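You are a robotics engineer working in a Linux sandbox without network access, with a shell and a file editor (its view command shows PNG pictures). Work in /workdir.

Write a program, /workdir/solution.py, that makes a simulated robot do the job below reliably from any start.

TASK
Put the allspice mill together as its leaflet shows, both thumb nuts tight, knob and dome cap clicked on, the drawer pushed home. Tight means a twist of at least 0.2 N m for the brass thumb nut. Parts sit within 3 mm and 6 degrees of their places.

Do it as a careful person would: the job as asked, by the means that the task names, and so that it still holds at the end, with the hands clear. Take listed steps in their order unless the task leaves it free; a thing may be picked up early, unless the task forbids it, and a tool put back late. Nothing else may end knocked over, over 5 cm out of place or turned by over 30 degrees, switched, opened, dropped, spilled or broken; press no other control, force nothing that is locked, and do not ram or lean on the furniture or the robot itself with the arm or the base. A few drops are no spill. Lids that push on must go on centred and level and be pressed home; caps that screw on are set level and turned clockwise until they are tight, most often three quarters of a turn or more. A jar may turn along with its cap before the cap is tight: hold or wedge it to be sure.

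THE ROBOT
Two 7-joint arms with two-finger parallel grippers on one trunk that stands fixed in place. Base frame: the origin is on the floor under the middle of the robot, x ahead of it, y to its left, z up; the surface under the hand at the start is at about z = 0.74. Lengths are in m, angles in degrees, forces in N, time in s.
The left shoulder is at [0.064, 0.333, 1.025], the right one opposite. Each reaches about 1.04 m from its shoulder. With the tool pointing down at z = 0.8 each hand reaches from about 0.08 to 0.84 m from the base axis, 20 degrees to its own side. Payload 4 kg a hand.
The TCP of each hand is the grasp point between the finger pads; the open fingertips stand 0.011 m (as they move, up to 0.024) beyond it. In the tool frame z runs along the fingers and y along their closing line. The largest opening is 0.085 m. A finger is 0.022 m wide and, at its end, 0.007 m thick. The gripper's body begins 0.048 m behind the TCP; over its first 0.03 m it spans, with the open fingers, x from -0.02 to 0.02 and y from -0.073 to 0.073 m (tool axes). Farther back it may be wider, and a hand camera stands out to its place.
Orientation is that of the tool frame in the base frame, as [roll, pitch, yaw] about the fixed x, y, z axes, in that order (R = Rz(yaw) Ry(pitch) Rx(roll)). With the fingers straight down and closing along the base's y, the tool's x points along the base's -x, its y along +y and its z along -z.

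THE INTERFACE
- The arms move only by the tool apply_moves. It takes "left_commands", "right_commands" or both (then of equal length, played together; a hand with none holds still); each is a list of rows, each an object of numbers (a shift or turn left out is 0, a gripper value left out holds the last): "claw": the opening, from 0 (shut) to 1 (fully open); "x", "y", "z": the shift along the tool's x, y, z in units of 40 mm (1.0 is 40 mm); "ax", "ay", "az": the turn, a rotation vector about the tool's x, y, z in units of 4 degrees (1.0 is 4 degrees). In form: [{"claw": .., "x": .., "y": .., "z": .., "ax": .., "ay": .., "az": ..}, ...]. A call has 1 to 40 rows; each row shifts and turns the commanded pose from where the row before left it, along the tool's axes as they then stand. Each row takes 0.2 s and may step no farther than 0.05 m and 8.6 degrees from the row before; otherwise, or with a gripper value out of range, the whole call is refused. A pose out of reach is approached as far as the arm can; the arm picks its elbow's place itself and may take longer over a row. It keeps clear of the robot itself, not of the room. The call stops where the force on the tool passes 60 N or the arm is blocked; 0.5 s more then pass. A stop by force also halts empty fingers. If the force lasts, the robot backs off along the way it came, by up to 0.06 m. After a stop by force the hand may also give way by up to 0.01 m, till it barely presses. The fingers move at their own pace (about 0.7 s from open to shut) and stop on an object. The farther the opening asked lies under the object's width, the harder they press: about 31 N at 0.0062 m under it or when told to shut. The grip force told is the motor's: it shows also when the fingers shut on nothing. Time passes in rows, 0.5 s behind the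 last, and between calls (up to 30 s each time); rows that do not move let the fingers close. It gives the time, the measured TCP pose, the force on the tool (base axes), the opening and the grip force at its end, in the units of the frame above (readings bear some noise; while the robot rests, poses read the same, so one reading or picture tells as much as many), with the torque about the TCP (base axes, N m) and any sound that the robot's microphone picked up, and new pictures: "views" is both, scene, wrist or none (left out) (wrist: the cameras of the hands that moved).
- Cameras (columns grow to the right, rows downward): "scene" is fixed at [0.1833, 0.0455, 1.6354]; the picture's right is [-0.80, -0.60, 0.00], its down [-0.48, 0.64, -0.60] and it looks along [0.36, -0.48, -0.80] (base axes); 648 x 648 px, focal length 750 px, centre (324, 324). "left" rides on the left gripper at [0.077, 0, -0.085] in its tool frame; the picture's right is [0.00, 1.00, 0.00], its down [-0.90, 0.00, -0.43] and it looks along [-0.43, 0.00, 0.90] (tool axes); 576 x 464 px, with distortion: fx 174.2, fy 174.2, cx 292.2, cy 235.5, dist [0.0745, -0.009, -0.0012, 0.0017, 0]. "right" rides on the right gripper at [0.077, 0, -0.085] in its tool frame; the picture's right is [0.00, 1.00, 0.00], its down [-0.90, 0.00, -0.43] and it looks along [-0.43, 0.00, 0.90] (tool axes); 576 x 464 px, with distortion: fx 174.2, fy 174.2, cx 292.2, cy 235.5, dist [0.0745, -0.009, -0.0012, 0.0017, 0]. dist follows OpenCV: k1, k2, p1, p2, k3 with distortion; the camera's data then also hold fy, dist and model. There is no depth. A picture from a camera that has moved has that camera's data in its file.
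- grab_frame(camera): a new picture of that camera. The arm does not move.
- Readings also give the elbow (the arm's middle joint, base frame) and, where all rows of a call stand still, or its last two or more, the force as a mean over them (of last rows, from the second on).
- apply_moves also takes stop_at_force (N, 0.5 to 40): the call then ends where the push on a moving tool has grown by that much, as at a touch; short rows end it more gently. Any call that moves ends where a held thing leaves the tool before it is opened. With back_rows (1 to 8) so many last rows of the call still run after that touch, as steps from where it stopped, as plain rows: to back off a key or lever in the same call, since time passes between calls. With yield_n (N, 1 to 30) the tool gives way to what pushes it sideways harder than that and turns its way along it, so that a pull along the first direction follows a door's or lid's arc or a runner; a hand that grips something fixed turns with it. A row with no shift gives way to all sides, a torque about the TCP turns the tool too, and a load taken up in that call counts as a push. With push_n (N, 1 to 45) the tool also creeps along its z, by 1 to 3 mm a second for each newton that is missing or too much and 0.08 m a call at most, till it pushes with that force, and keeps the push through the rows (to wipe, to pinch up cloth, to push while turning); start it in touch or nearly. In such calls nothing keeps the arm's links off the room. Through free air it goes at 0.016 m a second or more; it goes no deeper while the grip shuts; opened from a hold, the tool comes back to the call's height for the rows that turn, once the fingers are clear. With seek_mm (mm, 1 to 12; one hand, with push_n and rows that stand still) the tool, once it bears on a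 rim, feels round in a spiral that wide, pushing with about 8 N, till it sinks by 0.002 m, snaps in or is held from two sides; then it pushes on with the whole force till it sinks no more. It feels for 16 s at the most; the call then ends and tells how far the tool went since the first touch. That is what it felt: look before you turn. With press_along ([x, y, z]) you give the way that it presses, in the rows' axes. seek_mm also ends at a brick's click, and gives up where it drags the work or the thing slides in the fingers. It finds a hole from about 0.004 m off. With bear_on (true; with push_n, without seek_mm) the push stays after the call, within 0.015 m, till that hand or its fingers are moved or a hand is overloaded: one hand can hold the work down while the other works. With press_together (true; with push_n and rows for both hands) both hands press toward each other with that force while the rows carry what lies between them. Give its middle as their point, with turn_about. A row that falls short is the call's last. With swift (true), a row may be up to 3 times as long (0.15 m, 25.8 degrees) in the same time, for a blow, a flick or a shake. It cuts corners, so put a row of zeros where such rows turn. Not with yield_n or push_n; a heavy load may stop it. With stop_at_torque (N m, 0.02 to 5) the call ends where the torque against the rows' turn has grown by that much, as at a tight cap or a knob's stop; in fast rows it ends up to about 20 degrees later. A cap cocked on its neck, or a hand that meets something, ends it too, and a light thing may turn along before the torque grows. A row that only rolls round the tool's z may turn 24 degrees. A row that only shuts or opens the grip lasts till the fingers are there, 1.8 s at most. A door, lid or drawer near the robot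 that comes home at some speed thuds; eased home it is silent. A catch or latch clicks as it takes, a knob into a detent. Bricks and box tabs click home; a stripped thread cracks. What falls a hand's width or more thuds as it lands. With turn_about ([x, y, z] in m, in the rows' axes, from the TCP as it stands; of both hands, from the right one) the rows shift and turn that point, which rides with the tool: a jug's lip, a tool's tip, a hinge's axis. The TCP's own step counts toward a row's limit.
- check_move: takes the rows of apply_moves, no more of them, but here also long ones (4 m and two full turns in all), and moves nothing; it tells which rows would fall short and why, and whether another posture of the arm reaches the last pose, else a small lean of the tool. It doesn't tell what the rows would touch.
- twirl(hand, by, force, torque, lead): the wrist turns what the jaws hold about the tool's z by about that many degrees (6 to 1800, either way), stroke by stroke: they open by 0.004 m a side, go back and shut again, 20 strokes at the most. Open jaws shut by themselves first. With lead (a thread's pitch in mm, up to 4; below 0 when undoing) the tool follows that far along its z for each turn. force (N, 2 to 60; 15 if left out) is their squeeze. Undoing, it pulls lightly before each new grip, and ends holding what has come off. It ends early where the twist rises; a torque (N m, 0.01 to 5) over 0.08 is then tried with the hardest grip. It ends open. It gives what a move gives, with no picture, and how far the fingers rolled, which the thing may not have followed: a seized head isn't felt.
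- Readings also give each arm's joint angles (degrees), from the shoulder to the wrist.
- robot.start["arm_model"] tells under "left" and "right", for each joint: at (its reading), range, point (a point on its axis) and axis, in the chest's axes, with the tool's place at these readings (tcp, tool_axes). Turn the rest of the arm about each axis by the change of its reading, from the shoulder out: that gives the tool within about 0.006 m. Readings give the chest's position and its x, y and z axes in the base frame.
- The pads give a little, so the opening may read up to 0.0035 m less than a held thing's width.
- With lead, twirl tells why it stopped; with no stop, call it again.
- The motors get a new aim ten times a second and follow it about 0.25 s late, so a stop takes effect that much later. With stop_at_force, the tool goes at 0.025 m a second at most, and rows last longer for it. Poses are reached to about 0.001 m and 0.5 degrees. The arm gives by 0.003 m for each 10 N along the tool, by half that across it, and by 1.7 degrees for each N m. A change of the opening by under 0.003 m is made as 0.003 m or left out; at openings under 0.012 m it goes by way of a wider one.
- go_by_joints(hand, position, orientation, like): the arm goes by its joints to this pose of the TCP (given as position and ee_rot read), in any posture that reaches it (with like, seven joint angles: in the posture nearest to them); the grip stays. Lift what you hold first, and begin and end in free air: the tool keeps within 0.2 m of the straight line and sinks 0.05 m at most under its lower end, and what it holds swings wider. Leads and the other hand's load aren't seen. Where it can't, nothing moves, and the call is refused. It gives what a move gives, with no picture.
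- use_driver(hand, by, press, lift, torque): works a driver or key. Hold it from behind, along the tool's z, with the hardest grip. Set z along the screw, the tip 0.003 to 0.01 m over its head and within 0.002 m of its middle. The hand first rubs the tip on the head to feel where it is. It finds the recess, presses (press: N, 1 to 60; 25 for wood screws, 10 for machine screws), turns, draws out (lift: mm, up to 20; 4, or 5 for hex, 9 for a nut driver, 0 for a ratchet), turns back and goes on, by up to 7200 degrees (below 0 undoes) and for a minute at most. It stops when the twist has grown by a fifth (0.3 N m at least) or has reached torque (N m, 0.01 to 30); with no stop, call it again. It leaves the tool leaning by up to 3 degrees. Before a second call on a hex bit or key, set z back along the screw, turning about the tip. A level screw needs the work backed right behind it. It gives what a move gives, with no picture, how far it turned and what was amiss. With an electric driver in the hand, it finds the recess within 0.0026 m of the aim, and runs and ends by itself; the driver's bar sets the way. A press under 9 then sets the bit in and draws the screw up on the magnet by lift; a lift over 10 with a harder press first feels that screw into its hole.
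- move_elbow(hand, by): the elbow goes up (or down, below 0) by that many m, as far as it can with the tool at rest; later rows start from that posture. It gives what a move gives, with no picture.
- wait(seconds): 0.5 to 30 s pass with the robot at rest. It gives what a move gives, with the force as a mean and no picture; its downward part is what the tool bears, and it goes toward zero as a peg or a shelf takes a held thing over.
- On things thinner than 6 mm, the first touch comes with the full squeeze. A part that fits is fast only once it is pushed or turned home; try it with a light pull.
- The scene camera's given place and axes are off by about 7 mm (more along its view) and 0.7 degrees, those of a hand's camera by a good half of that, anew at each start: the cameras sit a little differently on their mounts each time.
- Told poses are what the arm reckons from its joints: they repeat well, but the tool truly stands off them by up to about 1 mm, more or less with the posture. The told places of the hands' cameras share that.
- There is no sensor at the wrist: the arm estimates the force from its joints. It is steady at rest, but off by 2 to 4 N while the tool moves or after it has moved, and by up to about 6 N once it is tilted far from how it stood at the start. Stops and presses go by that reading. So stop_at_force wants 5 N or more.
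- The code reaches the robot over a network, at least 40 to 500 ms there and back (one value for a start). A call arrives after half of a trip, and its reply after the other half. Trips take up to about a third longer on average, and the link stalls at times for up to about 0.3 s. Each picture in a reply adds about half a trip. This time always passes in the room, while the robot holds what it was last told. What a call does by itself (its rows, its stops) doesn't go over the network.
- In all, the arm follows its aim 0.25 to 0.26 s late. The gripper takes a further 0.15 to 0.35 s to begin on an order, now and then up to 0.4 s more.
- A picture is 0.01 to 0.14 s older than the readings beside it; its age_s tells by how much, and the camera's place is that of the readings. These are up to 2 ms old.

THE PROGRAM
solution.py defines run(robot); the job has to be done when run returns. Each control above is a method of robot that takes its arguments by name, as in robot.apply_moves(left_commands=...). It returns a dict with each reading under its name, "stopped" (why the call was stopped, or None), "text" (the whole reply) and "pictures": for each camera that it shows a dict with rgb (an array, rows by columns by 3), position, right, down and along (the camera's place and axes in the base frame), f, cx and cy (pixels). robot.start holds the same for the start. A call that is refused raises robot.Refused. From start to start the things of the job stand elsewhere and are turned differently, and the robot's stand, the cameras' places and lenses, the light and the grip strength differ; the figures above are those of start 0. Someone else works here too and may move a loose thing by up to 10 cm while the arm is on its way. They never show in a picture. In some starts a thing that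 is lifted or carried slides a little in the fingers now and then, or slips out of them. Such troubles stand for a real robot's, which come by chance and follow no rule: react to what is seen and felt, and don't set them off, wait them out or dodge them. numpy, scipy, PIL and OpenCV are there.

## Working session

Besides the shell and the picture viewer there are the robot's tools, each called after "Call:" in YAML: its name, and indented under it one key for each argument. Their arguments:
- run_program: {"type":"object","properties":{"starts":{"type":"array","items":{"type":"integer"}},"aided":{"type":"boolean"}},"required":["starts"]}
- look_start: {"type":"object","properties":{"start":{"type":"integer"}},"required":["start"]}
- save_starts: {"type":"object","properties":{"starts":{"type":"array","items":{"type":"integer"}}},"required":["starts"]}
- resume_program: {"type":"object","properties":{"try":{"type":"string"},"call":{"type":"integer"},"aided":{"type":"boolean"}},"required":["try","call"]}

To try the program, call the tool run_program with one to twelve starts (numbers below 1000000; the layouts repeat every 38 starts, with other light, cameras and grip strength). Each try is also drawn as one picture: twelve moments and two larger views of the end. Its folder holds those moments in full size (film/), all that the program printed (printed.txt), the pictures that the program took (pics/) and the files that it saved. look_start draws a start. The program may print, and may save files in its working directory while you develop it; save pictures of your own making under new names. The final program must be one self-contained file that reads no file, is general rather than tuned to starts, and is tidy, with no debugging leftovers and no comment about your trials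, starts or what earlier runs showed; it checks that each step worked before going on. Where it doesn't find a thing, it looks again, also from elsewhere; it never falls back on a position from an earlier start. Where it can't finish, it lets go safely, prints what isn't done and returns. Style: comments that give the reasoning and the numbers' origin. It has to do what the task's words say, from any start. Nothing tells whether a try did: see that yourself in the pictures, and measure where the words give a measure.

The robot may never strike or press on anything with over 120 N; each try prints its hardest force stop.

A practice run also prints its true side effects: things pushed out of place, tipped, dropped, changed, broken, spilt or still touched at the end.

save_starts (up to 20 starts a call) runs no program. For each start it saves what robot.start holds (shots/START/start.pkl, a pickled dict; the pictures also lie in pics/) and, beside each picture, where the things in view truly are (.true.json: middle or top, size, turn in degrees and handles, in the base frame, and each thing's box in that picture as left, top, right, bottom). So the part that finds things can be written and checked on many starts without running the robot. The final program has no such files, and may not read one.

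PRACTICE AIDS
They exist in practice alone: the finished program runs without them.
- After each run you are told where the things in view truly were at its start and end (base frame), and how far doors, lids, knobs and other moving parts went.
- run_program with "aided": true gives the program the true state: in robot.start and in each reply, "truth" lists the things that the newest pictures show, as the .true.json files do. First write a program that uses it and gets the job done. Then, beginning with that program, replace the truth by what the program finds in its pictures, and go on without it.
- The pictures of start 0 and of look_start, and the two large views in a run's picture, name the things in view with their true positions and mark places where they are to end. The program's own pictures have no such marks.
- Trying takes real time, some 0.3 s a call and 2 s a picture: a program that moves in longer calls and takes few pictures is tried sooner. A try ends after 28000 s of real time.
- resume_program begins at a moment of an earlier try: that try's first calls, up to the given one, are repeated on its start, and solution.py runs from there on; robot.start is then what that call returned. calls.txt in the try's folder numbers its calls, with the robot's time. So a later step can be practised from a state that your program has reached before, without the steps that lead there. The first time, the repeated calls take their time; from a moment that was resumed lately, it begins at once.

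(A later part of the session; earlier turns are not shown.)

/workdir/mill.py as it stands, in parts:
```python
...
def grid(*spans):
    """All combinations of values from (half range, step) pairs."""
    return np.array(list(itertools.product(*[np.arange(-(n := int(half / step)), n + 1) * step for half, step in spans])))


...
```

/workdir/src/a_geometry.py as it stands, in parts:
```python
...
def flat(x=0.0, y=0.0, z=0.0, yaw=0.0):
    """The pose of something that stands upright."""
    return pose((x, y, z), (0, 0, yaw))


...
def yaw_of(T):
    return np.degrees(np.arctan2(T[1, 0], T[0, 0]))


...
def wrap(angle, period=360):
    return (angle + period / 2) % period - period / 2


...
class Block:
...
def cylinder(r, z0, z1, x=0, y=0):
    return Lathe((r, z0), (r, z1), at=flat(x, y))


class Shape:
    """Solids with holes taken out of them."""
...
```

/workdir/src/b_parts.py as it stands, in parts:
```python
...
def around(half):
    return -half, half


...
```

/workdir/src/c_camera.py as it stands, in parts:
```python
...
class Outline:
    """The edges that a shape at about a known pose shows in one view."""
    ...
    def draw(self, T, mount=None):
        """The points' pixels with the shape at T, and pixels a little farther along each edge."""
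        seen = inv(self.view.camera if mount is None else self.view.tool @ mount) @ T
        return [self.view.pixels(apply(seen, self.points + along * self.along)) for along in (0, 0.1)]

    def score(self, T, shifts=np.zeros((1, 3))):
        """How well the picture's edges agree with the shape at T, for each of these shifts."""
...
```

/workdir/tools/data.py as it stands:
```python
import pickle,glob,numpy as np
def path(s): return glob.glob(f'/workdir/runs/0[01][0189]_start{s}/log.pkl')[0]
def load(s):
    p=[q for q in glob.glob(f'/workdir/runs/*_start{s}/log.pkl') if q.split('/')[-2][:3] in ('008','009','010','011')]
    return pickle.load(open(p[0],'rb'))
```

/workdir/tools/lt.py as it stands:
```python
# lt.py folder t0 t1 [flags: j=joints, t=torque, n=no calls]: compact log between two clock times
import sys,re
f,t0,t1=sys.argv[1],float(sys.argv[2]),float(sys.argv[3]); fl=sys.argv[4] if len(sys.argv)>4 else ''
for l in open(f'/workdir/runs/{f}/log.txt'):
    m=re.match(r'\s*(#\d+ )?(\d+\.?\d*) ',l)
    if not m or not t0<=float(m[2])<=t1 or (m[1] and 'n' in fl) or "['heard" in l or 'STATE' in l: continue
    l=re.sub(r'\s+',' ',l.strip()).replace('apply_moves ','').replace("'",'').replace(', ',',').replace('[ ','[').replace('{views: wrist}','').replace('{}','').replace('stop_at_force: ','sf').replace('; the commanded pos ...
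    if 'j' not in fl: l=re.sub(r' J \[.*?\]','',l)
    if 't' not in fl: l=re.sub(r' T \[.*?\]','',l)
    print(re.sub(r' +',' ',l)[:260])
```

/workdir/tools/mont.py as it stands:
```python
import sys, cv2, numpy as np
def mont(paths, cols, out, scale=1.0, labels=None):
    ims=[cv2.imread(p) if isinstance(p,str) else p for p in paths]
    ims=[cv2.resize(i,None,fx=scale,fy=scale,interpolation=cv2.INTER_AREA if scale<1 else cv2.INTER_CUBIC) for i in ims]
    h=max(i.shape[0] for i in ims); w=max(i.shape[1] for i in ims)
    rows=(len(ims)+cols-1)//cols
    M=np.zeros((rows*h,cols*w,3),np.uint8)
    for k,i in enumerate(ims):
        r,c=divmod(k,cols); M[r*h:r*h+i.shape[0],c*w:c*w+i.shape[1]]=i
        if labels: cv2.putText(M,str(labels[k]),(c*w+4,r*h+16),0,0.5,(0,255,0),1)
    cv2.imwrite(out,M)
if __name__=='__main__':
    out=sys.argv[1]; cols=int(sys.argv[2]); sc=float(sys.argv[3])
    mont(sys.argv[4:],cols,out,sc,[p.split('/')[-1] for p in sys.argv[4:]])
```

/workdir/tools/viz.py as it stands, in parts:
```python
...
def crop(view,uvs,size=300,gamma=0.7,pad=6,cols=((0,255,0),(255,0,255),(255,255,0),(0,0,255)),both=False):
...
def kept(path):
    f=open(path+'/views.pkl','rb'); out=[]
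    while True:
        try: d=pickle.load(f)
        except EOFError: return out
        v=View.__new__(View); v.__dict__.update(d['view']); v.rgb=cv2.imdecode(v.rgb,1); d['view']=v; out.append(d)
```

```bash
cd /workdir; python3 tools/lt.py 020_start60 768 830; echo; python3 tools/lt.py 020_start62 764 800; echo; python3 tools/lt.py 020_start76 1262 1282
```

```text
768 sink crank True calls 3 off (box frame) [0.6 0.4 -0.1]
#162 769.0 n=1 claw=36 -> [608.1 -283.4 916.5] [179.9,-29.5,-86.1] F [1.46,-0.47,2.24] w 0.0365 0.0
#163 769.8 n=1 -> [607.4 -282.5 957.3] [-180.0,-29.4,-86.1] F [0.9,-0.7,0.0] w 0.0365 0.0
770 box q 0.76 [-0.4 -0.67] 0.13
770 part crank q 0.64 [-0.5 0. 149.8 0. 4.7 0.4] truth [606. -255. 896.] foot 883 yaw 94.0 tilt 5
#164 773.2 n=13 claw=41 -> [657.5 -461.4 828.6] [179.9,-0.4,-119.9] F [0.1,0.3,0.4] w 0.0415 0.0
773 spot knob True merit 0.77 moved [0.71 0.06] 0.0 tool yaw 60 tilt -0
#165 776.0 n=11 {sf6} -> [658.2 -460.2 786.7] [-179.7,0.2,-120.4] F [1.3,0.9,0.1] w 0.0415 0.1
#166 777.6 n=5 {sf6} -> [658.1 -460. 773.2] [179.8,0.1,-119.9] F [0.4,0.4,0.8] w 0.0415 0.1
#167 778.8 n=1 claw=15 -> [658. -460.1 773.2] [179.8,0.1,-119.9] F [0.38,0.31,0.78] w 0.0249 31.6
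#168 782.4 n=15 -> [603.5 -219.1 966. ] [-179.9,0.0,-116.3] F [0.52,0.24,0.11] w 0.0249 31.9
782 hold knob 1 kept [0.9 -0. 0.3] slid [1.3 -0.5 0.3] gain -0.02 w 24.9 yaw 64 tilt -0 TRUE [0.9 0.1 -0.5] tilt 0 (thought 0)
782 box q 0.74 [0.5 0.34] 0.01
#169 783.3 n=1 -> [603.3 -218.2 947.8] [-180.0,0.4,-115.9] F [-0.3,0.7,0.3] w 0.0249 31.5
#170 784.5 n=3 {sf6} -> [604.4 -217.4 938. ] [179.9,0.4,-116.4] F [0.5,0.7,0.5] w 0.0249 31.8
#171 786.3 n=6 {sf6} -> [604.7 -217.1 923.2] [-179.9,0.4,-116.4] F [1.3,0.9,4.2] w 0.0249 32.2
786 sink knob True calls 3 off (box frame) [0.6 -0.9 1.4]
#172 788.4 n=8 {sf15} -> [605. -216.8 915.8] [-179.6,0.6,-116.4] F [-0.4,1.3,12.0] w 0.0249 31.8
#173 790.6 n=8 {sf22} -> [607.3 -216.6 908.7] [-179.2,0.9,-116.3] F [1.4,1.9,16.9] w 0.0249 31.0 heard: snap
#174 792.0 n=4 {sf15} -> [603.4 -217.3 909.3] [-179.2,0.9,-115.9] F [0.7,3.2,13.8] w 0.0249 30.6
#175 794.5 n=1 claw=41 -> [603.3 -217.4 912.6] [-179.4,1.0,-115.9] F [0.01,-0.08,0.67] w 0.0412 0.0
#176 795.2 n=1 -> [600.8 -219. 940.3] [-179.8,0.5,-115.9] F [0.2,0.0,-0.7] w 0.0412 0.1
795 box q 0.73 [-0.79 0.32] 0.04
795 part knob q 0.74 [72.7 0.2 148.6 -0. -0. -90. ] truth [604. -218. 903.] foot 887 yaw 71.0 tilt 6
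#177 798.6 n=13 claw=34 -> [582.9 -412.1 824. ] [179.8,0.0,-75.3] F [-0.1,1.2,1.2] w 0.0336 0.1
799 spot cap True merit 0.85 moved [-0.19 -0.56] 0.0 tool yaw 105 tilt -0
#178 801.4 n=11 {sf6} -> [583.1 -412. 782.2] [179.8,0.0,-75.2] F [0.5,0.4,-0.4] w 0.0331 0.1
#179 803.0 n=5 {sf6} -> [583.4 -412.6 768.6] [-179.8,-0.3,-74.8] F [0.4,1.3,1.5] w 0.0331 0.0
#180 804.4 n=1 claw=8 -> [583.4 -412.6 768.8] [-179.8,-0.3,-74.8] F [0.42,1.3,1.57] w 0.0177 33.6
#181 807.4 n=12 -> [608.6 -291.6 969.3] [-179.9,0.0,-70.8] F [0.55,0.47,0.38] w 0.0177 33.4
807 hold cap 1 kept [-0.2 -0. -0.2] slid [0.6 -1.1 -2.9] gain -0.01 w 17.7 yaw 109 tilt -0 TRUE [-0. -0.5 0.2] tilt 0 (thought 0)
807 box q 0.76 [0.73 -0.88] -0.02
807 part crank q 0.55 [0.5 0.1 149.7 0. 6. 0.9] truth [606. -255. 896.] foot 882 yaw 94.0 tilt 6
#182 808.3 n=1 -> [608.8 -288.9 956.2] [179.8,-0.4,-71.3] F [-0.6,0.1,-0.8] w 0.0177 33.9
#183 809.7 n=4 {sf6} -> [608.1 -289.5 946.4] [-179.8,-0.7,-71.3] F [0.6,-0.3,0.6] w 0.0177 33.9
#184 811.3 n=5 {sf6} -> [608.8 -290.4 933.9] [179.9,-0.5,-70.9] F [1.1,-1.4,4.4] w 0.0177 33.6
811 sink cap True calls 3 off (box frame) [-1.3 -0.2 1.1]
#185 813.6 n=8 {sf15} -> [609.3 -290.6 932.9] [-179.8,-0.6,-70.9] F [0.6,-1.8,1.4] w 0.0177 33.4 heard: snap | stopped in row 8: the force on the tool changed by as much as was asked; the commanded pose now lies on the rows line,as far along as the tool got
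#186 814.6 n=2 {sf15} -> [608.5 -291.2 933.1] [-179.8,-0.4,-70.9] F [2.0,-1.0,-0.5] w 0.0177 33.6
#187 815.9 n=1 claw=34 -> [608.1 -291.6 933.6] [179.8,-0.1,-70.9] F [0.44,-0.49,0.57] w 0.0336 0.0
#188 816.7 n=1 -> [608.2 -291.4 973.5] [-180.0,-0.4,-70.8] F [1.1,0.7,0.2] w 0.0336 0.1
817 box q 0.77 [-0.17 0.63] -0.01
817 part cap q 0.75 [0.5 0.1 164. -0. -0. -90. ] truth [608. -291. 913.] foot 904 yaw -175.0 tilt 1
#189 821.8 n=19 claw=74 -> [490.6 -308.8 828. ] [179.9,-0.2,-159.3] F [1.7,0.8,0.1] w 0.0737 0.0
822 spot drawer False merit -0.54 moved [0. 0.] 0.0 tool yaw 21 tilt -0 truth [480. -295. 760.] foot 740 yaw -67.0 tilt 0
#190 825.7 n=16 claw=85 -> [520.4 -276.7 960. ] [179.9,-0.2,-95.4] F [0.3,0.6,1.1] w 0.0853 0.0
#191 829.9 n=18 claw=85 -> [500.2 -300.5 959.6] [-179.8,-0.2,4.8] F [0.1,0.1,0.6] w 0.0853 0.1

#152 764.3 n=1 -> [434.9 -236.8 954.2] [179.9,0.1,37.7] F [-1.0,1.5,-0.5] w 0.0363 0.0
764 box q 0.70 [0.01 -0.03] 0.01
764 part crank q 0.63 [1. 0.1 149.9 0. -1.3 -0.2] truth [464. -215. 896.] foot 883 yaw 38.0 tilt 5
#153 769.8 n=21 claw=41 -> [755.5 -518.7 827.3] [180.0,-10.1,-59.9] F [0.0,1.9,2.1] w 0.0417 0.0
770 spot knob True merit 0.84 moved [-0.07 -0.22] 0.0 tool yaw 120 tilt -10
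#154 773.0 n=11 {sf6} -> [754.6 -518.5 786.5] [179.9,-10.0,-59.9] F [0.4,0.5,0.8] w 0.0417 0.2
#155 774.8 n=5 {sf6} -> [754.4 -519.4 772.8] [179.9,-10.0,-59.9] F [1.7,-0.6,-1.5] w 0.0417 0.0
#156 777.0 n=1 claw=15 -> [754.4 -519.7 773.1] [179.9,-9.8,-59.9] F [0.61,-0.66,-0.36] w 0.0242 42.3
#157 781.7 n=19 -> [493.7 -193. 966.7] [-179.9,-9.7,-67.2] F [0.07,0.96,-1.76] w 0.0242 42.4
782 hold knob 1 kept [0.8 0.1 0.2] slid [0.5 0.6 0.6] gain 0.00 w 24.2 yaw 113 tilt -10 TRUE [0.4 -0.6 -0.1] tilt 0 (thought 0)
782 box q 0.74 [0.51 -0.03] -0.13
#158 782.9 n=1 -> [492.5 -194.6 955. ] [180.0,-9.7,-66.7] F [0.9,1.7,-1.3] w 0.0242 42.3
#159 784.4 n=3 {sf6} -> [493.6 -191.8 946.5] [179.9,-9.7,-66.8] F [0.8,0.3,-2.0] w 0.0242 42.1
#160 786.4 n=6 {sf6} -> [493.5 -194.5 927.9] [179.7,-9.3,-67.3] F [2.1,1.5,-2.9] w 0.0242 42.5
786 sink knob True calls 3 off (box frame) [-0.4 -1. -1.4]
#161 788.7 n=8 {sf15} -> [494.5 -192.9 920.5] [179.5,-9.3,-67.2] F [3.0,1.8,9.7] w 0.0246 42.7
#162 791.1 n=8 {sf22} -> [495.7 -192.8 915.6] [179.7,-9.1,-67.3] F [0.3,2.1,21.0] w 0.025 42.4
#163 793.5 n=8 {sf30} -> [496.2 -193.6 906.7] [179.3,-9.5,-67.2] F [-0.4,1.2,31.3] w 0.025 42.9
#164 795.1 n=4 -> [493.2 -195.5 931.7] [180.0,-9.5,-67.3] F [0.4,0.8,-2.4] w 0.0246 41.3
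#165 796.1 n=1 -> [491.9 -192.9 966.3] [179.9,-9.6,-66.8] F [1.1,1.0,0.2] w 0.0246 41.5
796 hold knob 1 kept [-0.3 -0. -0. ] slid [0. -3.8 -9.3] gain 0.24 w 24.6 yaw 113 tilt -10 TRUE [0.9 0.1 -10.6] tilt 8 (thought 0) SLID
#166 798.1 n=5 -> [462.1 -193.3 991.3] [179.9,-9.5,-66.8] F [0.09,-0.05,-1.62] w 0.0246 41.6
798 hold knob 2 kept [-0.6 -0. -0.2] slid [0. -3.9 -9.2] gain 0.21 w 24.6 yaw 113 tilt -10 TRUE [0.7 -0.8 -9.6] tilt 8 (thought 0) SLID
800 box q 0.73 [0.03 -0. ] -0.01

#200 1264.2 n=12 -> [652.4 -444.9 966. ] [-179.9,0.0,-47.2] F [-0.26,1.88,-0.08] w 0.0249 23.7
1264 hold knob 1 kept [-0.2 -0.1 0. ] slid [0. -0.3 -0. ] gain 0.01 w 24.9 yaw 133 tilt 0 TRUE [0. 0.4 -1.4] tilt 1 (thought 0)
1264 box q 0.68 [-0.2 0.31] -0.01
#201 1265.5 n=1 -> [657. -444.3 947.1] [180.0,-0.6,-47.3] F [1.1,1.8,-1.0] w 0.0249 24.0
#202 1266.8 n=3 {sf6} -> [657.9 -444.5 939.5] [179.9,-0.3,-46.9] F [-1.4,1.5,0.6] w 0.0249 23.8
#203 1268.8 n=6 {sf6} -> [657.9 -444.9 921.6] [-180.0,-0.3,-47.0] F [0.3,1.0,3.3] w 0.0249 23.9
1269 sink knob True calls 3 off (box frame) [0.5 0.3 0. ]
#204 1271.1 n=8 {sf15} -> [658.7 -445.4 914.8] [-179.7,-0.7,-47.0] F [-0.1,0.5,10.4] w 0.0249 23.9
#205 1273.5 n=8 {sf22} -> [660.4 -445.3 907.8] [-179.2,-0.7,-47.0] F [0.9,0.0,15.3] w 0.0243 22.9 heard: snap
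#206 1275.7 n=7 {sf15} -> [651.7 -445.5 908.5] [-179.3,-1.0,-47.3] F [2.4,-1.9,11.0] w 0.0243 23.0
#207 1277.9 n=1 claw=41 -> [651.7 -446.3 910.7] [-179.2,-1.2,-47.4] F [0.26,0.14,1.49] w 0.0411 0.1
#208 1279.0 n=1 -> [649.2 -442.6 939.2] [179.9,-0.5,-47.3] F [-1.2,1.5,0.8] w 0.0417 0.0
1279 box q 0.72 [0.22 0.05] -0.08
1279 part knob q 0.50 [73.1 7.6 149.2 0. 0. 90. ] truth [659. -444. 903.] foot 887 yaw 1.0 tilt 7
1282 spot cap True merit 0.81 moved [0.2 -0.26] 0.0 tool yaw 105 tilt -0
```

```bash
cd /workdir; python3 tools/lt.py 020_start90 655 716; echo; python3 tools/lt.py 020_start84 1820 1864
```

```text
#130 655.3 n=1 claw=50 -> [651.5 -518.8 897.9] [-179.8,-0.5,-106.0] F [1.0,-0.24,1.85] w 0.0499 0.1
#131 656.3 n=2 -> [650.9 -518.8 939.4] [-179.7,-0.5,-106.0] F [0.4,0.2,-0.5] w 0.0499 0.0
656 box q 0.77 [0.07 -0.2 ] -0.01
656 part ring q 0.74 [-0.1 0.1 134. 0. 0. 90. ] truth [652. -519. 881.] foot 874 yaw 149.0 tilt 0
#132 660.0 n=15 claw=36 -> [561.6 -683.9 820.8] [-179.9,0.1,-52.1] F [0.5,-0.1,1.7] w 0.0361 0.0
660 spot crank True merit 0.54 moved [0.06 -0.16] -0.4 tool yaw 128 tilt 0
#133 662.8 n=11 {sf6} -> [560.6 -682.9 779.2] [-179.9,0.2,-52.1] F [1.2,-1.2,1.8] w 0.0361 0.1
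#134 664.4 n=5 {sf6} -> [561.1 -683.1 765.4] [-179.9,0.3,-52.6] F [0.7,-0.1,1.9] w 0.0361 0.1
#135 665.8 n=1 claw=10 -> [561.5 -683.7 765.5] [-179.9,-0.2,-52.6] F [0.95,0.13,1.56] w 0.02 34.3
#136 669.1 n=14 -> [651.6 -518.6 965.4] [179.8,-0.2,-90.9] F [-0.11,-0.4,0.08] w 0.02 33.8
669 hold crank 1 kept [-0. -0.1 0.7] slid [0.7 -0.4 4.4] gain 0.02 w 20.0 yaw 89 tilt -0 TRUE [0.9 -1. -0.3] tilt 0 (thought 0)
669 box q 0.54 [-0.1 0.15] -0.13
669 part ring q 0.60 [3. 0.2 134. 0. 0. 90. ] truth [652. -519. 881.] foot 874 yaw 149.0 tilt 0
#137 670.2 n=1 -> [651.1 -522.3 952. ] [-179.7,0.5,-91.1] F [-0.2,-0.2,0.6] w 0.02 34.4
#138 671.4 n=3 {sf6} -> [651.7 -523.1 942.9] [-179.8,0.5,-91.1] F [0.5,-1.5,0.4] w 0.02 33.5
#139 672.8 n=9 {sf6} -> [651.9 -522.5 940.2] [179.8,0.2,-91.1] F [-0.1,0.1,0.9] w 0.02 33.5 stopped in row 4: the force on the tool changed by as much as was asked; the commanded pose now lies on the rows line,as far along as the tool got
#140 674.1 n=8 {sf6} -> [651.8 -522. 940.2] [179.8,0.2,-91.1] F [-0.3,0.4,0.5] w 0.02 33.8 stopped in row 4: the force on the tool changed by as much as was asked; the commanded pose now lies on the rows line,as far along as the tool got
#141 691.3 n=3 {push_n: 9,seek_mm: 3} -> [654.9 -521.6 940.3] [-179.7,0.5,-91.9] F [-0.04,-0.43,7.93] w 0.02 33.7 the right tool went since the first touch: [0.0025,0.0007,0.0001]
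691 sink crank False calls 5 off (box frame) [-0.9 3.5 25.2]
#142 692.0 n=1 -> [655.1 -521.2 940.1] [-179.8,0.6,-90.9] F [-1.4,0.6,5.4] w 0.02 33.8
#143 693.0 n=1 -> [651.1 -519.6 963. ] [179.9,0.2,-91.4] F [1.0,0.0,0.4] w 0.02 33.6
693 hold crank 1 kept [-0. -0.1 0.8] slid [2.1 -2. 5.4] gain 0.00 w 20.0 yaw 89 tilt 0 TRUE [1. -0.8 -0.9] tilt 1 (thought 0)
693 box q 0.56 [0.36 -0.11] 0.06
693 part ring q 0.53 [3.1 -0.2 134. 0. 0. 90. ] truth [652. -519. 881.] foot 874 yaw 175.0 tilt 0
#144 693.9 n=1 -> [650.6 -522.6 951.5] [-179.8,0.7,-90.9] F [-1.1,-0.5,0.7] w 0.02 33.9
#145 695.1 n=3 {sf6} -> [651.7 -522.5 942.8] [-179.8,0.6,-90.9] F [0.3,0.0,1.3] w 0.02 33.2
#146 696.5 n=9 {sf6} -> [652.6 -522.7 940.1] [-179.8,0.6,-90.9] F [0.8,-0.6,1.6] w 0.02 34.2 stopped in row 4: the force on the tool changed by as much as was asked; the commanded pose now lies on the rows line,as far along as the tool got
#147 697.9 n=8 {sf6} -> [651.8 -522.8 940.2] [-179.5,0.6,-90.9] F [-0.5,-1.3,2.0] w 0.02 33.7 stopped in row 4: the force on the tool changed by as much as was asked; the commanded pose now lies on the rows line,as far along as the tool got
#148 711.8 n=3 {push_n: 9,seek_mm: 4} -> [653.1 -516.7 915.4] [179.9,-0.1,-90.8] F [-0.07,-0.72,7.57] w 0.02 34.8 the right tool went since the first touch: [0.001,0.0062,-0.0245] | stopped in row 3: it sank and bears again,or is held from two sides
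712 sink crank True calls 5 off (box frame) [-5.7 1.5 0.3]
#149 713.0 n=1 claw=36 -> [653.1 -516.6 915.3] [179.9,-0.1,-90.8] F [-0.62,-0.84,1.42] w 0.0363 0.0
#150 713.8 n=1 -> [652.8 -516.9 954.5] [179.9,-0.1,-90.9] F [-0.4,-0.1,0.7] w 0.0363 0.1
714 box q 0.65 [-0.85 0.22] 0.04
714 part crank q 0.56 [3.3 0.5 149.9 -0. -6.3 0.5] truth [652. -556. 896.] foot 883 yaw -91.0 tilt 5

#220 1821.7 n=13 {sf6} -> [562. -459.9 898.4] [180.0,-0.3,-143.3] F [0.7,0.8,2.3] w 0.0339 24.7
1822 sink ring True calls 3 off (box frame) [0.4 -0. -0.2]
#221 1823.2 n=1 claw=50 -> [562.2 -459.6 897.4] [180.0,-0.3,-143.3] F [1.04,0.87,1.22] w 0.0501 0.2
#222 1824.2 n=2 -> [561.4 -460.3 938.7] [-179.9,-0.3,-143.3] F [0.1,-0.9,-0.8] w 0.0501 0.0
1824 box q 0.74 [-0.16 0.36] 0.01
1824 part ring q 0.76 [0.1 0.1 134. 0. 0. -60. ] truth [561. -461. 881.] foot 874 yaw 34.0 tilt 0
#223 1828.0 n=13 claw=36 -> [704.1 -626.8 819.6] [-179.9,0.0,-159.6] F [-1.4,0.5,0.7] w 0.036 0.1
1828 spot crank True merit 0.46 moved [-0.34 0.29] -0.1 tool yaw 20 tilt -0
#224 1831.1 n=11 {sf6} -> [702.3 -627.6 780.4] [180.0,-0.1,-159.6] F [0.3,0.1,-1.2] w 0.036 0.0
#225 1832.9 n=5 {sf6} -> [703.3 -627.2 766.1] [-180.0,0.0,-160.0] F [-0.5,-0.2,0.2] w 0.036 0.1
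#226 1834.1 n=1 claw=10 -> [703.2 -627.3 765.8] [180.0,0.0,-160.1] F [-0.55,-0.1,0.25] w 0.0201 25.3
#227 1842.8 n=40 -> [559.2 -461.9 966.7] [-180.0,-0.2,81.9] F [1.9,-0.3,-0.5] w 0.0201 25.9
#228 1843.6 n=1 -> [559.3 -461.9 966.8] [-180.0,-0.1,81.8] F [1.91,-0.36,-0.5] w 0.0201 26.1
1844 hold crank 1 kept [-0.7 -0.2 1. ] slid [0.4 -1.7 5.3] gain 0.05 w 20.1 yaw 262 tilt -0 TRUE [-0.4 -0.3 -0.3] tilt 0 (thought 0)
1844 box q 0.61 [0.4 0.61] -0.07
1844 part ring q 0.51 [2.7 -0.1 134. 0. 0. -60. ] truth [561. -461. 881.] foot 874 yaw 34.0 tilt 0
#229 1844.7 n=1 -> [562.2 -456. 951.7] [-180.0,0.9,81.8] F [-0.7,-2.1,2.3] w 0.0201 26.0
#230 1845.9 n=3 {sf6} -> [560.4 -456.8 943.4] [-179.9,0.9,81.8] F [1.5,-1.8,1.4] w 0.0201 25.7
#231 1847.4 n=9 {sf6} -> [563. -456. 940.1] [-179.9,0.9,81.3] F [-0.4,-0.7,2.2] w 0.0201 25.5 stopped in row 4: the force on the tool changed by as much as was asked; the commanded pose now lies on the rows line,as far along as the tool got
#232 1848.8 n=8 {sf6} -> [562.9 -456. 940.1] [179.8,1.0,81.3] F [-2.2,0.5,0.2] w 0.0201 25.5 stopped in row 4: the force on the tool changed by as much as was asked; the commanded pose now lies on the rows line,as far along as the tool got
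#233 1859.8 n=3 {push_n: 9,seek_mm: 3} -> [560.1 -460.8 915.6] [179.8,0.9,81.3] F [-0.9,0.71,6.05] w 0.0201 25.7 the right tool went since the first touch: [-0.0028,-0.0046,-0.0247] | stopped in row 3: it sank and bears again,or is held from two sides
1860 sink crank True calls 5 off (box frame) [-4.5 0.6 0.3]
#234 1861.0 n=1 claw=36 -> [560.2 -460.7 915.5] [179.8,1.0,81.4] F [-0.76,1.18,-0.06] w 0.0363 0.0
#235 1861.9 n=1 -> [560.3 -460.9 955.2] [179.7,1.0,81.3] F [-1.6,-1.7,-0.6] w 0.0363 0.1
1862 box q 0.67 [-0.28 0.14] -0.04
1862 part crank q 0.47 [0.8 -1. 149.9 -0. -6.3 2.7] truth [565. -424. 897.] foot 886 yaw 84.0 tilt 3
```

```bash
cd /workdir; for s in 76 89 90; do python3 tools/lt.py 020_start$s 0 9999 | tail -9 | cut -c1-200; echo; done; python3 tools/lt.py 020_start60 0 9999 | grep -n -E 'TROUBLE|sink drawer|hold drawer' | head -20 | cut -c1-200
```

```text
#235 1339.2 n=2 -> [533.7 -367.3 846.8] [-179.5,-20.0,-2.7] F [-1.6,1.3,-0.7] w 0.0 21.2
1339 TROUBLE the drawer isnt home
#236 1342.0 n=10 claw=0 -> [512.8 -365.8 833.3] [179.9,-19.7,-1.9] F [-0.1,0.4,0.2] w 0.0 21.1
#237 1345.4 n=13 {sf6} -> [512. -366.1 786.5] [179.7,-20.1,-2.4] F [-0.4,1.4,0.4] w 0.0 21.2
#238 1349.0 n=13 {sf8} -> [553.1 -368.1 786.3] [-179.8,-19.7,-2.5] F [-1.4,1.8,-1.7] w 0.0 15.8 stopped in row 13: the force on the tool changed by as much as was asked; the commanded pose now lies on
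#239 1350.7 n=3 {sf8} -> [553.2 -367.8 786.8] [179.9,-19.6,-2.5] F [-1.1,1.2,-0.6] w 0.0 16.5 stopped in row 3: the force on the tool changed by as much as was asked; the commanded pose now lies on th
#240 1352.3 n=1 -> [528.8 -366.9 786.1] [-179.7,-20.2,-2.6] F [0.0,-0.4,0.4] w 0.0 21.2
#241 1353.5 n=2 -> [528.7 -366.9 846.6] [-179.8,-20.3,-2.6] F [1.1,-0.4,-0.5] w 0.0 21.0
1354 end cpu 34

1178 box q 0.63 [-2.83 0.3 ] 0.21
1178 part drawer q 0.23 [0. -56. 12.7 0. 0. 0. ] truth [599. -356. 772.] foot 752 yaw -90.0 tilt 0
#188 1186.4 n=35 claw=0 -> [508.1 -355.8 833.2] [179.9,-19.8,-0.4] F [-1.7,0.7,-0.3] w 0.0 22.8
#189 1189.7 n=13 {sf6} -> [508.6 -354.1 787.4] [-179.7,-20.0,-0.1] F [-2.0,0.2,0.6] w 0.0 22.9
#190 1193.3 n=13 {sf8} -> [547.6 -355.9 786.9] [179.6,-20.0,0.1] F [-4.4,-0.1,1.1] w 0.0 18.1 stopped in row 13: the force on the tool changed by as much as was asked; the commanded pose now lies on t
#191 1195.0 n=3 {sf8} -> [547.8 -355.5 787.1] [179.7,-19.5,0.1] F [-3.1,0.4,1.2] w 0.0 18.1 stopped in row 3: the force on the tool changed by as much as was asked; the commanded pose now lies on the 
#192 1196.0 n=1 -> [523.2 -355.4 788. ] [179.7,-20.3,0.1] F [-2.1,0.5,1.2] w 0.0 22.5
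#193 1197.1 n=2 -> [522.8 -356.1 847.9] [179.8,-20.3,0.0] F [-1.0,0.0,-0.5] w 0.0 22.6
1197 end cpu 22

794 box q 0.62 [-3.85 0.06] 0.59
794 part drawer q 0.29 [0. -56. 12.7 0. 0. 0. ] truth [603. -518. 772.] foot 752 yaw -91.0 tilt 0
#190 801.6 n=35 claw=0 -> [511.5 -516.9 832.2] [-180.0,-20.2,-0.9] F [-1.3,-0.4,1.8] w 0.0 27.6
#191 804.5 n=12 {sf6} -> [510. -516.6 786.8] [-180.0,-20.1,-0.9] F [-0.8,-0.2,0.1] w 0.0 26.9
#192 808.0 n=13 {sf8} -> [550.3 -517.2 786.8] [-179.5,-19.7,-0.6] F [-3.1,0.3,1.0] w 0.0 26.1 stopped in row 13: the force on the tool changed by as much as was asked; the commanded pose now lies on t
#193 809.4 n=3 {sf8} -> [550.7 -517.9 787.1] [-179.5,-19.2,-0.8] F [-2.7,0.0,1.0] w 0.0 26.1 stopped in row 3: the force on the tool changed by as much as was asked; the commanded pose now lies on the
#194 810.1 n=1 -> [525.7 -517.4 787.8] [-179.9,-19.6,-0.7] F [0.2,0.2,1.1] w 0.0 27.7
#195 811.1 n=2 -> [525.4 -517.9 848.4] [180.0,-19.7,-0.6] F [-1.1,-0.5,-0.8] w 0.0 28.0
811 end cpu 21

288:857 hold drawer 1 kept [0.5 -0. 0.5] slid [-0.6 -0.3 -9.1] gain 0.43 w 58.0 yaw 184 tilt -0 TRUE [-1.2 0.2 -5.2] tilt 9 (thought 0) SLID
290:860 hold drawer 2 kept [1.1 -0.2 -0.3] slid [-0.5 -0.3 -9.1] gain 0.15 w 58.0 yaw 184 tilt 0 TRUE [1.7 0.3 -12.8] tilt 24 (thought 0) SLID
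294:864 hold drawer 1 kept [1. 0.1 -0.9] slid [-0.2 4.3 -11.2] gain 0.18 w 58.0 yaw 183 tilt -9 TRUE [1.2 -0.1 -13.5] tilt 15 (thought 9) SLID
296:867 hold drawer 2 kept [-0.2 -0.1 -0.2] slid [-3. 7. -11.8] gain 0.13 w 58.0 yaw 184 tilt -9 TRUE [4.3 -0.1 -18.4] tilt 24 (thought 9) SLID
304:908 sink drawer False calls 5 off (box frame) [3.6 -58.3 -2.9]
307:910 hold drawer 1 kept [-0.6 0. 0.4] slid [-3.6 5.6 -10.3] gain 0.19 w 58.0 yaw 184 tilt -12 TRUE [0.5 -0.6 -11. ] tilt 7 (thought 12) SLID
309:913 hold drawer 2 kept [-0.4 -0.1 0.4] slid [-0.2 1.9 -11.2] gain 0.14 w 58.0 yaw 184 tilt -11 TRUE [2.3 0. -15.7] tilt 17 (thought 11) SLID
319:971 sink drawer False calls 7 off (box frame) [-2.3 -52.1 -12.9]
322:973 hold drawer 1 kept [-0.3 0.1 0. ] slid [-0.1 7.4 -11.2] gain 0.26 w 58.0 yaw 184 tilt -11 TRUE [3.4 -0.1 -13.6] tilt 15 (thought 11) SLID
324:976 hold drawer 2 kept [-0.3 0.1 0.2] slid [-2.1 9.1 -12.3] gain 0.20 w 58.0 yaw 184 tilt -11 TRUE [6.2 -0.2 -18.2] tilt 24 (thought 11) SLID
332:1017 sink drawer False calls 5 off (box frame) [-13.4 -8.5 20.5]
334:1019 TROUBLE the drawer doesnt go into its place
336:1027 hold drawer 1 kept [0.1 0. -0.1] slid [1.6 10.4 -11.9] gain 0.18 w 58.0 yaw 23 tilt -13 TRUE [11.2 -0.7 -23.2] tilt 35 (thought 13) SLID
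338:1028 hold drawer 2 kept [0. 0.1 -0.1] slid [3.1 9. -11. ] gain 0.22 w 58.0 yaw 23 tilt -13 TRUE [11. -0.7 -23.5] tilt 35 (thought 13) SLID
343:1034 sink drawer True calls 3 off (box frame) [-1.4 -0.1 -1.4]
352:1050 hold drawer 1 kept [-0.9 -0.1 -0.2] slid [-2.8 -0.7 -8.6] gain 0.17 w 58.0 yaw 184 tilt -1 TRUE [-3.1 0.5 -5.7] tilt 8 (thought 0) SLID
354:1053 hold drawer 2 kept [-0.8 -0.2 -0.1] slid [-2.7 -0.9 -8.6] gain 0.08 w 58.0 yaw 184 tilt -0 TRUE [-0.6 0.1 -13.3] tilt 24 (thought 0) SLID
358:1058 hold drawer 1 kept [-0.1 0. 0.2] slid [-3.3 4.7 -10.9] gain 0.14 w 58.0 yaw 184 tilt -9 TRUE [-1.3 0. -13.5] tilt 16 (thought 8) SLID
360:1061 hold drawer 2 kept [-0.2 0. -0. ] slid [-1.3 2.7 -11. ] gain 0.05 w 58.0 yaw 184 tilt -8 TRUE [1.2 0.8 -17.1] tilt 23 (thought 8) SLID
364:1065 hold drawer 1 kept [-0. -0. -0.1] slid [-3.4 10.5 -5.1] gain 0.16 w 58.0 yaw 184 tilt -0 TRUE [1.3 0.1 -17.7] tilt 32 (thought 0) SLID
```

```bash
cd /workdir; cat tools/viz.py | head -40; cat tools/build.py; cat tools/zm.py; ls runs/020_start76 | head -30 | tr '\n' ' '; du -sh runs; df -h /workdir | tail -1
```

```text
import sys; sys.path.insert(0,'/workdir'); sys.path.insert(0,'/workdir/tools')
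import mill
from mill import *
import pickle
from mont import mont
from data import load
np.set_printoptions(precision=2,suppress=True,linewidth=170)
NAMES={'walnut mill box':'box','ring burr':'burr','burr spindle':'spindle','copper hopper':'hopper','iron bridge':'bridge','brass bush':'bush','red grind ring':'ring','steel crank':'crank','catch drawer':'drawer','brass thumb nut':'nut','black dome cap':'cap','walnut crank knob':'knob'}
def tpose(t):
    n=NAMES[t['name']]; c=np.array(t['centre'])*1000
    T=flat(c[0],c[1],t['foot_top_z'][0]*1000,t['yaw'])
    if n=='crank': T=T@flat(-35.5)
    return n,T
def truths(r): return [tpose(t) for t in r.get('truth') or [] if t['name'] in NAMES]
def calmount(c): return TOLD_MOUNT@pose(np.array(c[:3])*1000,np.degrees(c[3:6]))
def mkview(r,mount=TOLD_MOUNT): return View(r['pictures']['right'],r['right_width']*1000,mount)
def crop(view,uvs,size=300,gamma=0.7,pad=6,cols=((0,255,0),(255,0,255),(255,255,0),(0,0,255)),both=False):
    a=np.vstack(uvs[:1]); lo=a.min(0)-pad; hi=a.max(0)+pad; c=(lo+hi)/2; S=size/(hi-lo).max()
    M=np.array([[S,0,size/2-c[0]*S],[0,S,size/2-c[1]*S]])
    im=cv2.warpAffine(view.rgb[...,::-1].copy(),M,(size,size),flags=cv2.INTER_CUBIC)
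    im=(255*(im/255.)**gamma).astype(np.uint8); raw=im.copy()
    for uv,col in zip(uvs,cols):
        for p in uv@M[:,:2].T+M[:,2]:
            if abs(p).max()<5000: cv2.circle(im,(int(round(p[0]*4)),int(round(p[1]*4))),3,col,-1,cv2.LINE_AA,2)
    return np.hstack([raw,im]) if both else im
def kept(path):
    f=open(path+'/views.pkl','rb'); out=[]
    while True:
        try: d=pickle.load(f)
        except EOFError: return out
        v=View.__new__(View); v.__dict__.update(d['view']); v.rgb=cv2.imdecode(v.rgb,1); d['view']=v; out.append(d)
import glob,sys
def source(extra=()):
    return ''.join(open(f).read() for f in sorted(glob.glob('/workdir/src/[a-y]_*.py'))+list(extra))
if __name__=='__main__':
    open('/workdir/mill.py','w').write(source())
    if len(sys.argv)>1: open('/workdir/solution.py','w').write(source(sys.argv[1:]))
# montage of debug crops: zm.py cols size glob...
import sys,glob,cv2,numpy as np
cols,size=int(sys.argv[1]),int(sys.argv[2]); fs=[f for g in sys.argv[3:] for f in sorted(glob.glob(g))]
ims=[]
for f in fs:
    im=cv2.resize(cv2.imread(f),(size,size),interpolation=cv2.INTER_AREA); cv2.putText(im,f.split('/')[-2].split('start')[-1],(3,size-5),0,0.4,(0,255,255),1,cv2.LINE_AA); ims.append(im)
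while len(ims)%cols: ims.append(ims[0]*0)
cv2.imwrite('/workdir/tmp/m.png',np.vstack([np.hstack(ims[i:i+cols]) for i in range(0,len(ims),cols)])); print(len(fs))
bench.pkl calls.txt film film.png log.txt pics printed.txt solution.py state164.pkl state175.pkl state185.pkl state195.pkl state20.pkl state208.pkl state220.pkl state230.pkl state30.pkl state41.pkl state52.pkl state64.pkl state74.pkl state88.pkl state98.pkl views.pkl z000_spot_burr.jpg z001_hold_burr.jpg z002_part_burr.jpg z003_spot_spindle.jpg z004_hold_spindle.jpg z005_part_spindle.jpg 2.3G	runs
/dev/vda        252G  4.0G   78G   5% /
```

```bash
cd /workdir; export OMP_NUM_THREADS=1 OPENBLAS_NUM_THREADS=1; python3 tools/build.py; cat > tmp/s1.py <<'E'
import sys,glob; sys.path.insert(0,'/workdir/tools')
from viz import *
ims=[]
for f in sorted(glob.glob('runs/020_start*')):
    K=kept(f); seen=set()
    for d in K:
        if d['tag']=='check' and d['name'] in('ring','bush') and not any(p[3] for p in d['parts']) and d['name'] not in seen:
            seen.add(d['name'])
            B=d['parts'][0][1]; t=[t for t in d['truth'] if t['name']=='burr spindle']
            top=[p for p in d['parts'] if p[0]==d['name']][0][1]
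            if not t: continue
            yaw=wrap(t[0]['yaw']-yaw_of(B),90)
            T=flat(*top[:2,3],B[2,3]+57,t[0]['yaw'])
            sq=Shape(Block(around(2.9),around(2.9),(92,106)),cylinder(2.55,106,118))
            v=d['view']; o=Outline(v,sq,T)
            sc=[]
            for a in range(-45,45,3):
                Ta=T@flat(yaw=a); oo=Outline(v,sq,Ta); sc.append(oo.score(Ta,grid((0.9,0.3),(0.9,0.3),(0,1))).max())
            print(f[5:],d['name'],'true rel yaw %.0f'%yaw,'best err',range(-45,45,3)[np.argmax(sc)],'%.2f %.2f'%(max(sc),min(sc)))
            if d['name']=='ring': ims.append(crop(v,[o.draw(T)[0]],220,both=True))
while len(ims)%3: ims.append(ims[0]*0)
cv2.imwrite('tmp/a.png',np.vstack([np.hstack(ims[i:i+3]) for i in range(0,len(ims),3)]))
E
python3 tmp/s1.py
```

```text
020_start60 bush true rel yaw 0 best err -3 0.60 0.38
020_start60 ring true rel yaw 0 best err 27 0.37 0.20
020_start62 bush true rel yaw -1 best err 3 0.54 0.35
020_start62 ring true rel yaw -1 best err 9 0.40 0.30
020_start63 bush true rel yaw -0 best err 3 0.34 0.16
020_start63 ring true rel yaw -1 best err 6 0.49 0.33
020_start76 bush true rel yaw 6 best err 18 0.40 0.28
020_start76 ring true rel yaw 6 best err 0 0.43 0.24
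020_start84 bush true rel yaw 10 best err 9 0.39 0.25
020_start84 ring true rel yaw 10 best err 36 0.44 0.36
020_start89 bush true rel yaw -11 best err 6 0.51 0.09
020_start89 ring true rel yaw -11 best err -3 0.51 0.40
020_start90 bush true rel yaw 0 best err 12 0.47 0.33
020_start90 ring true rel yaw -0 best err 3 0.40 0.23
```

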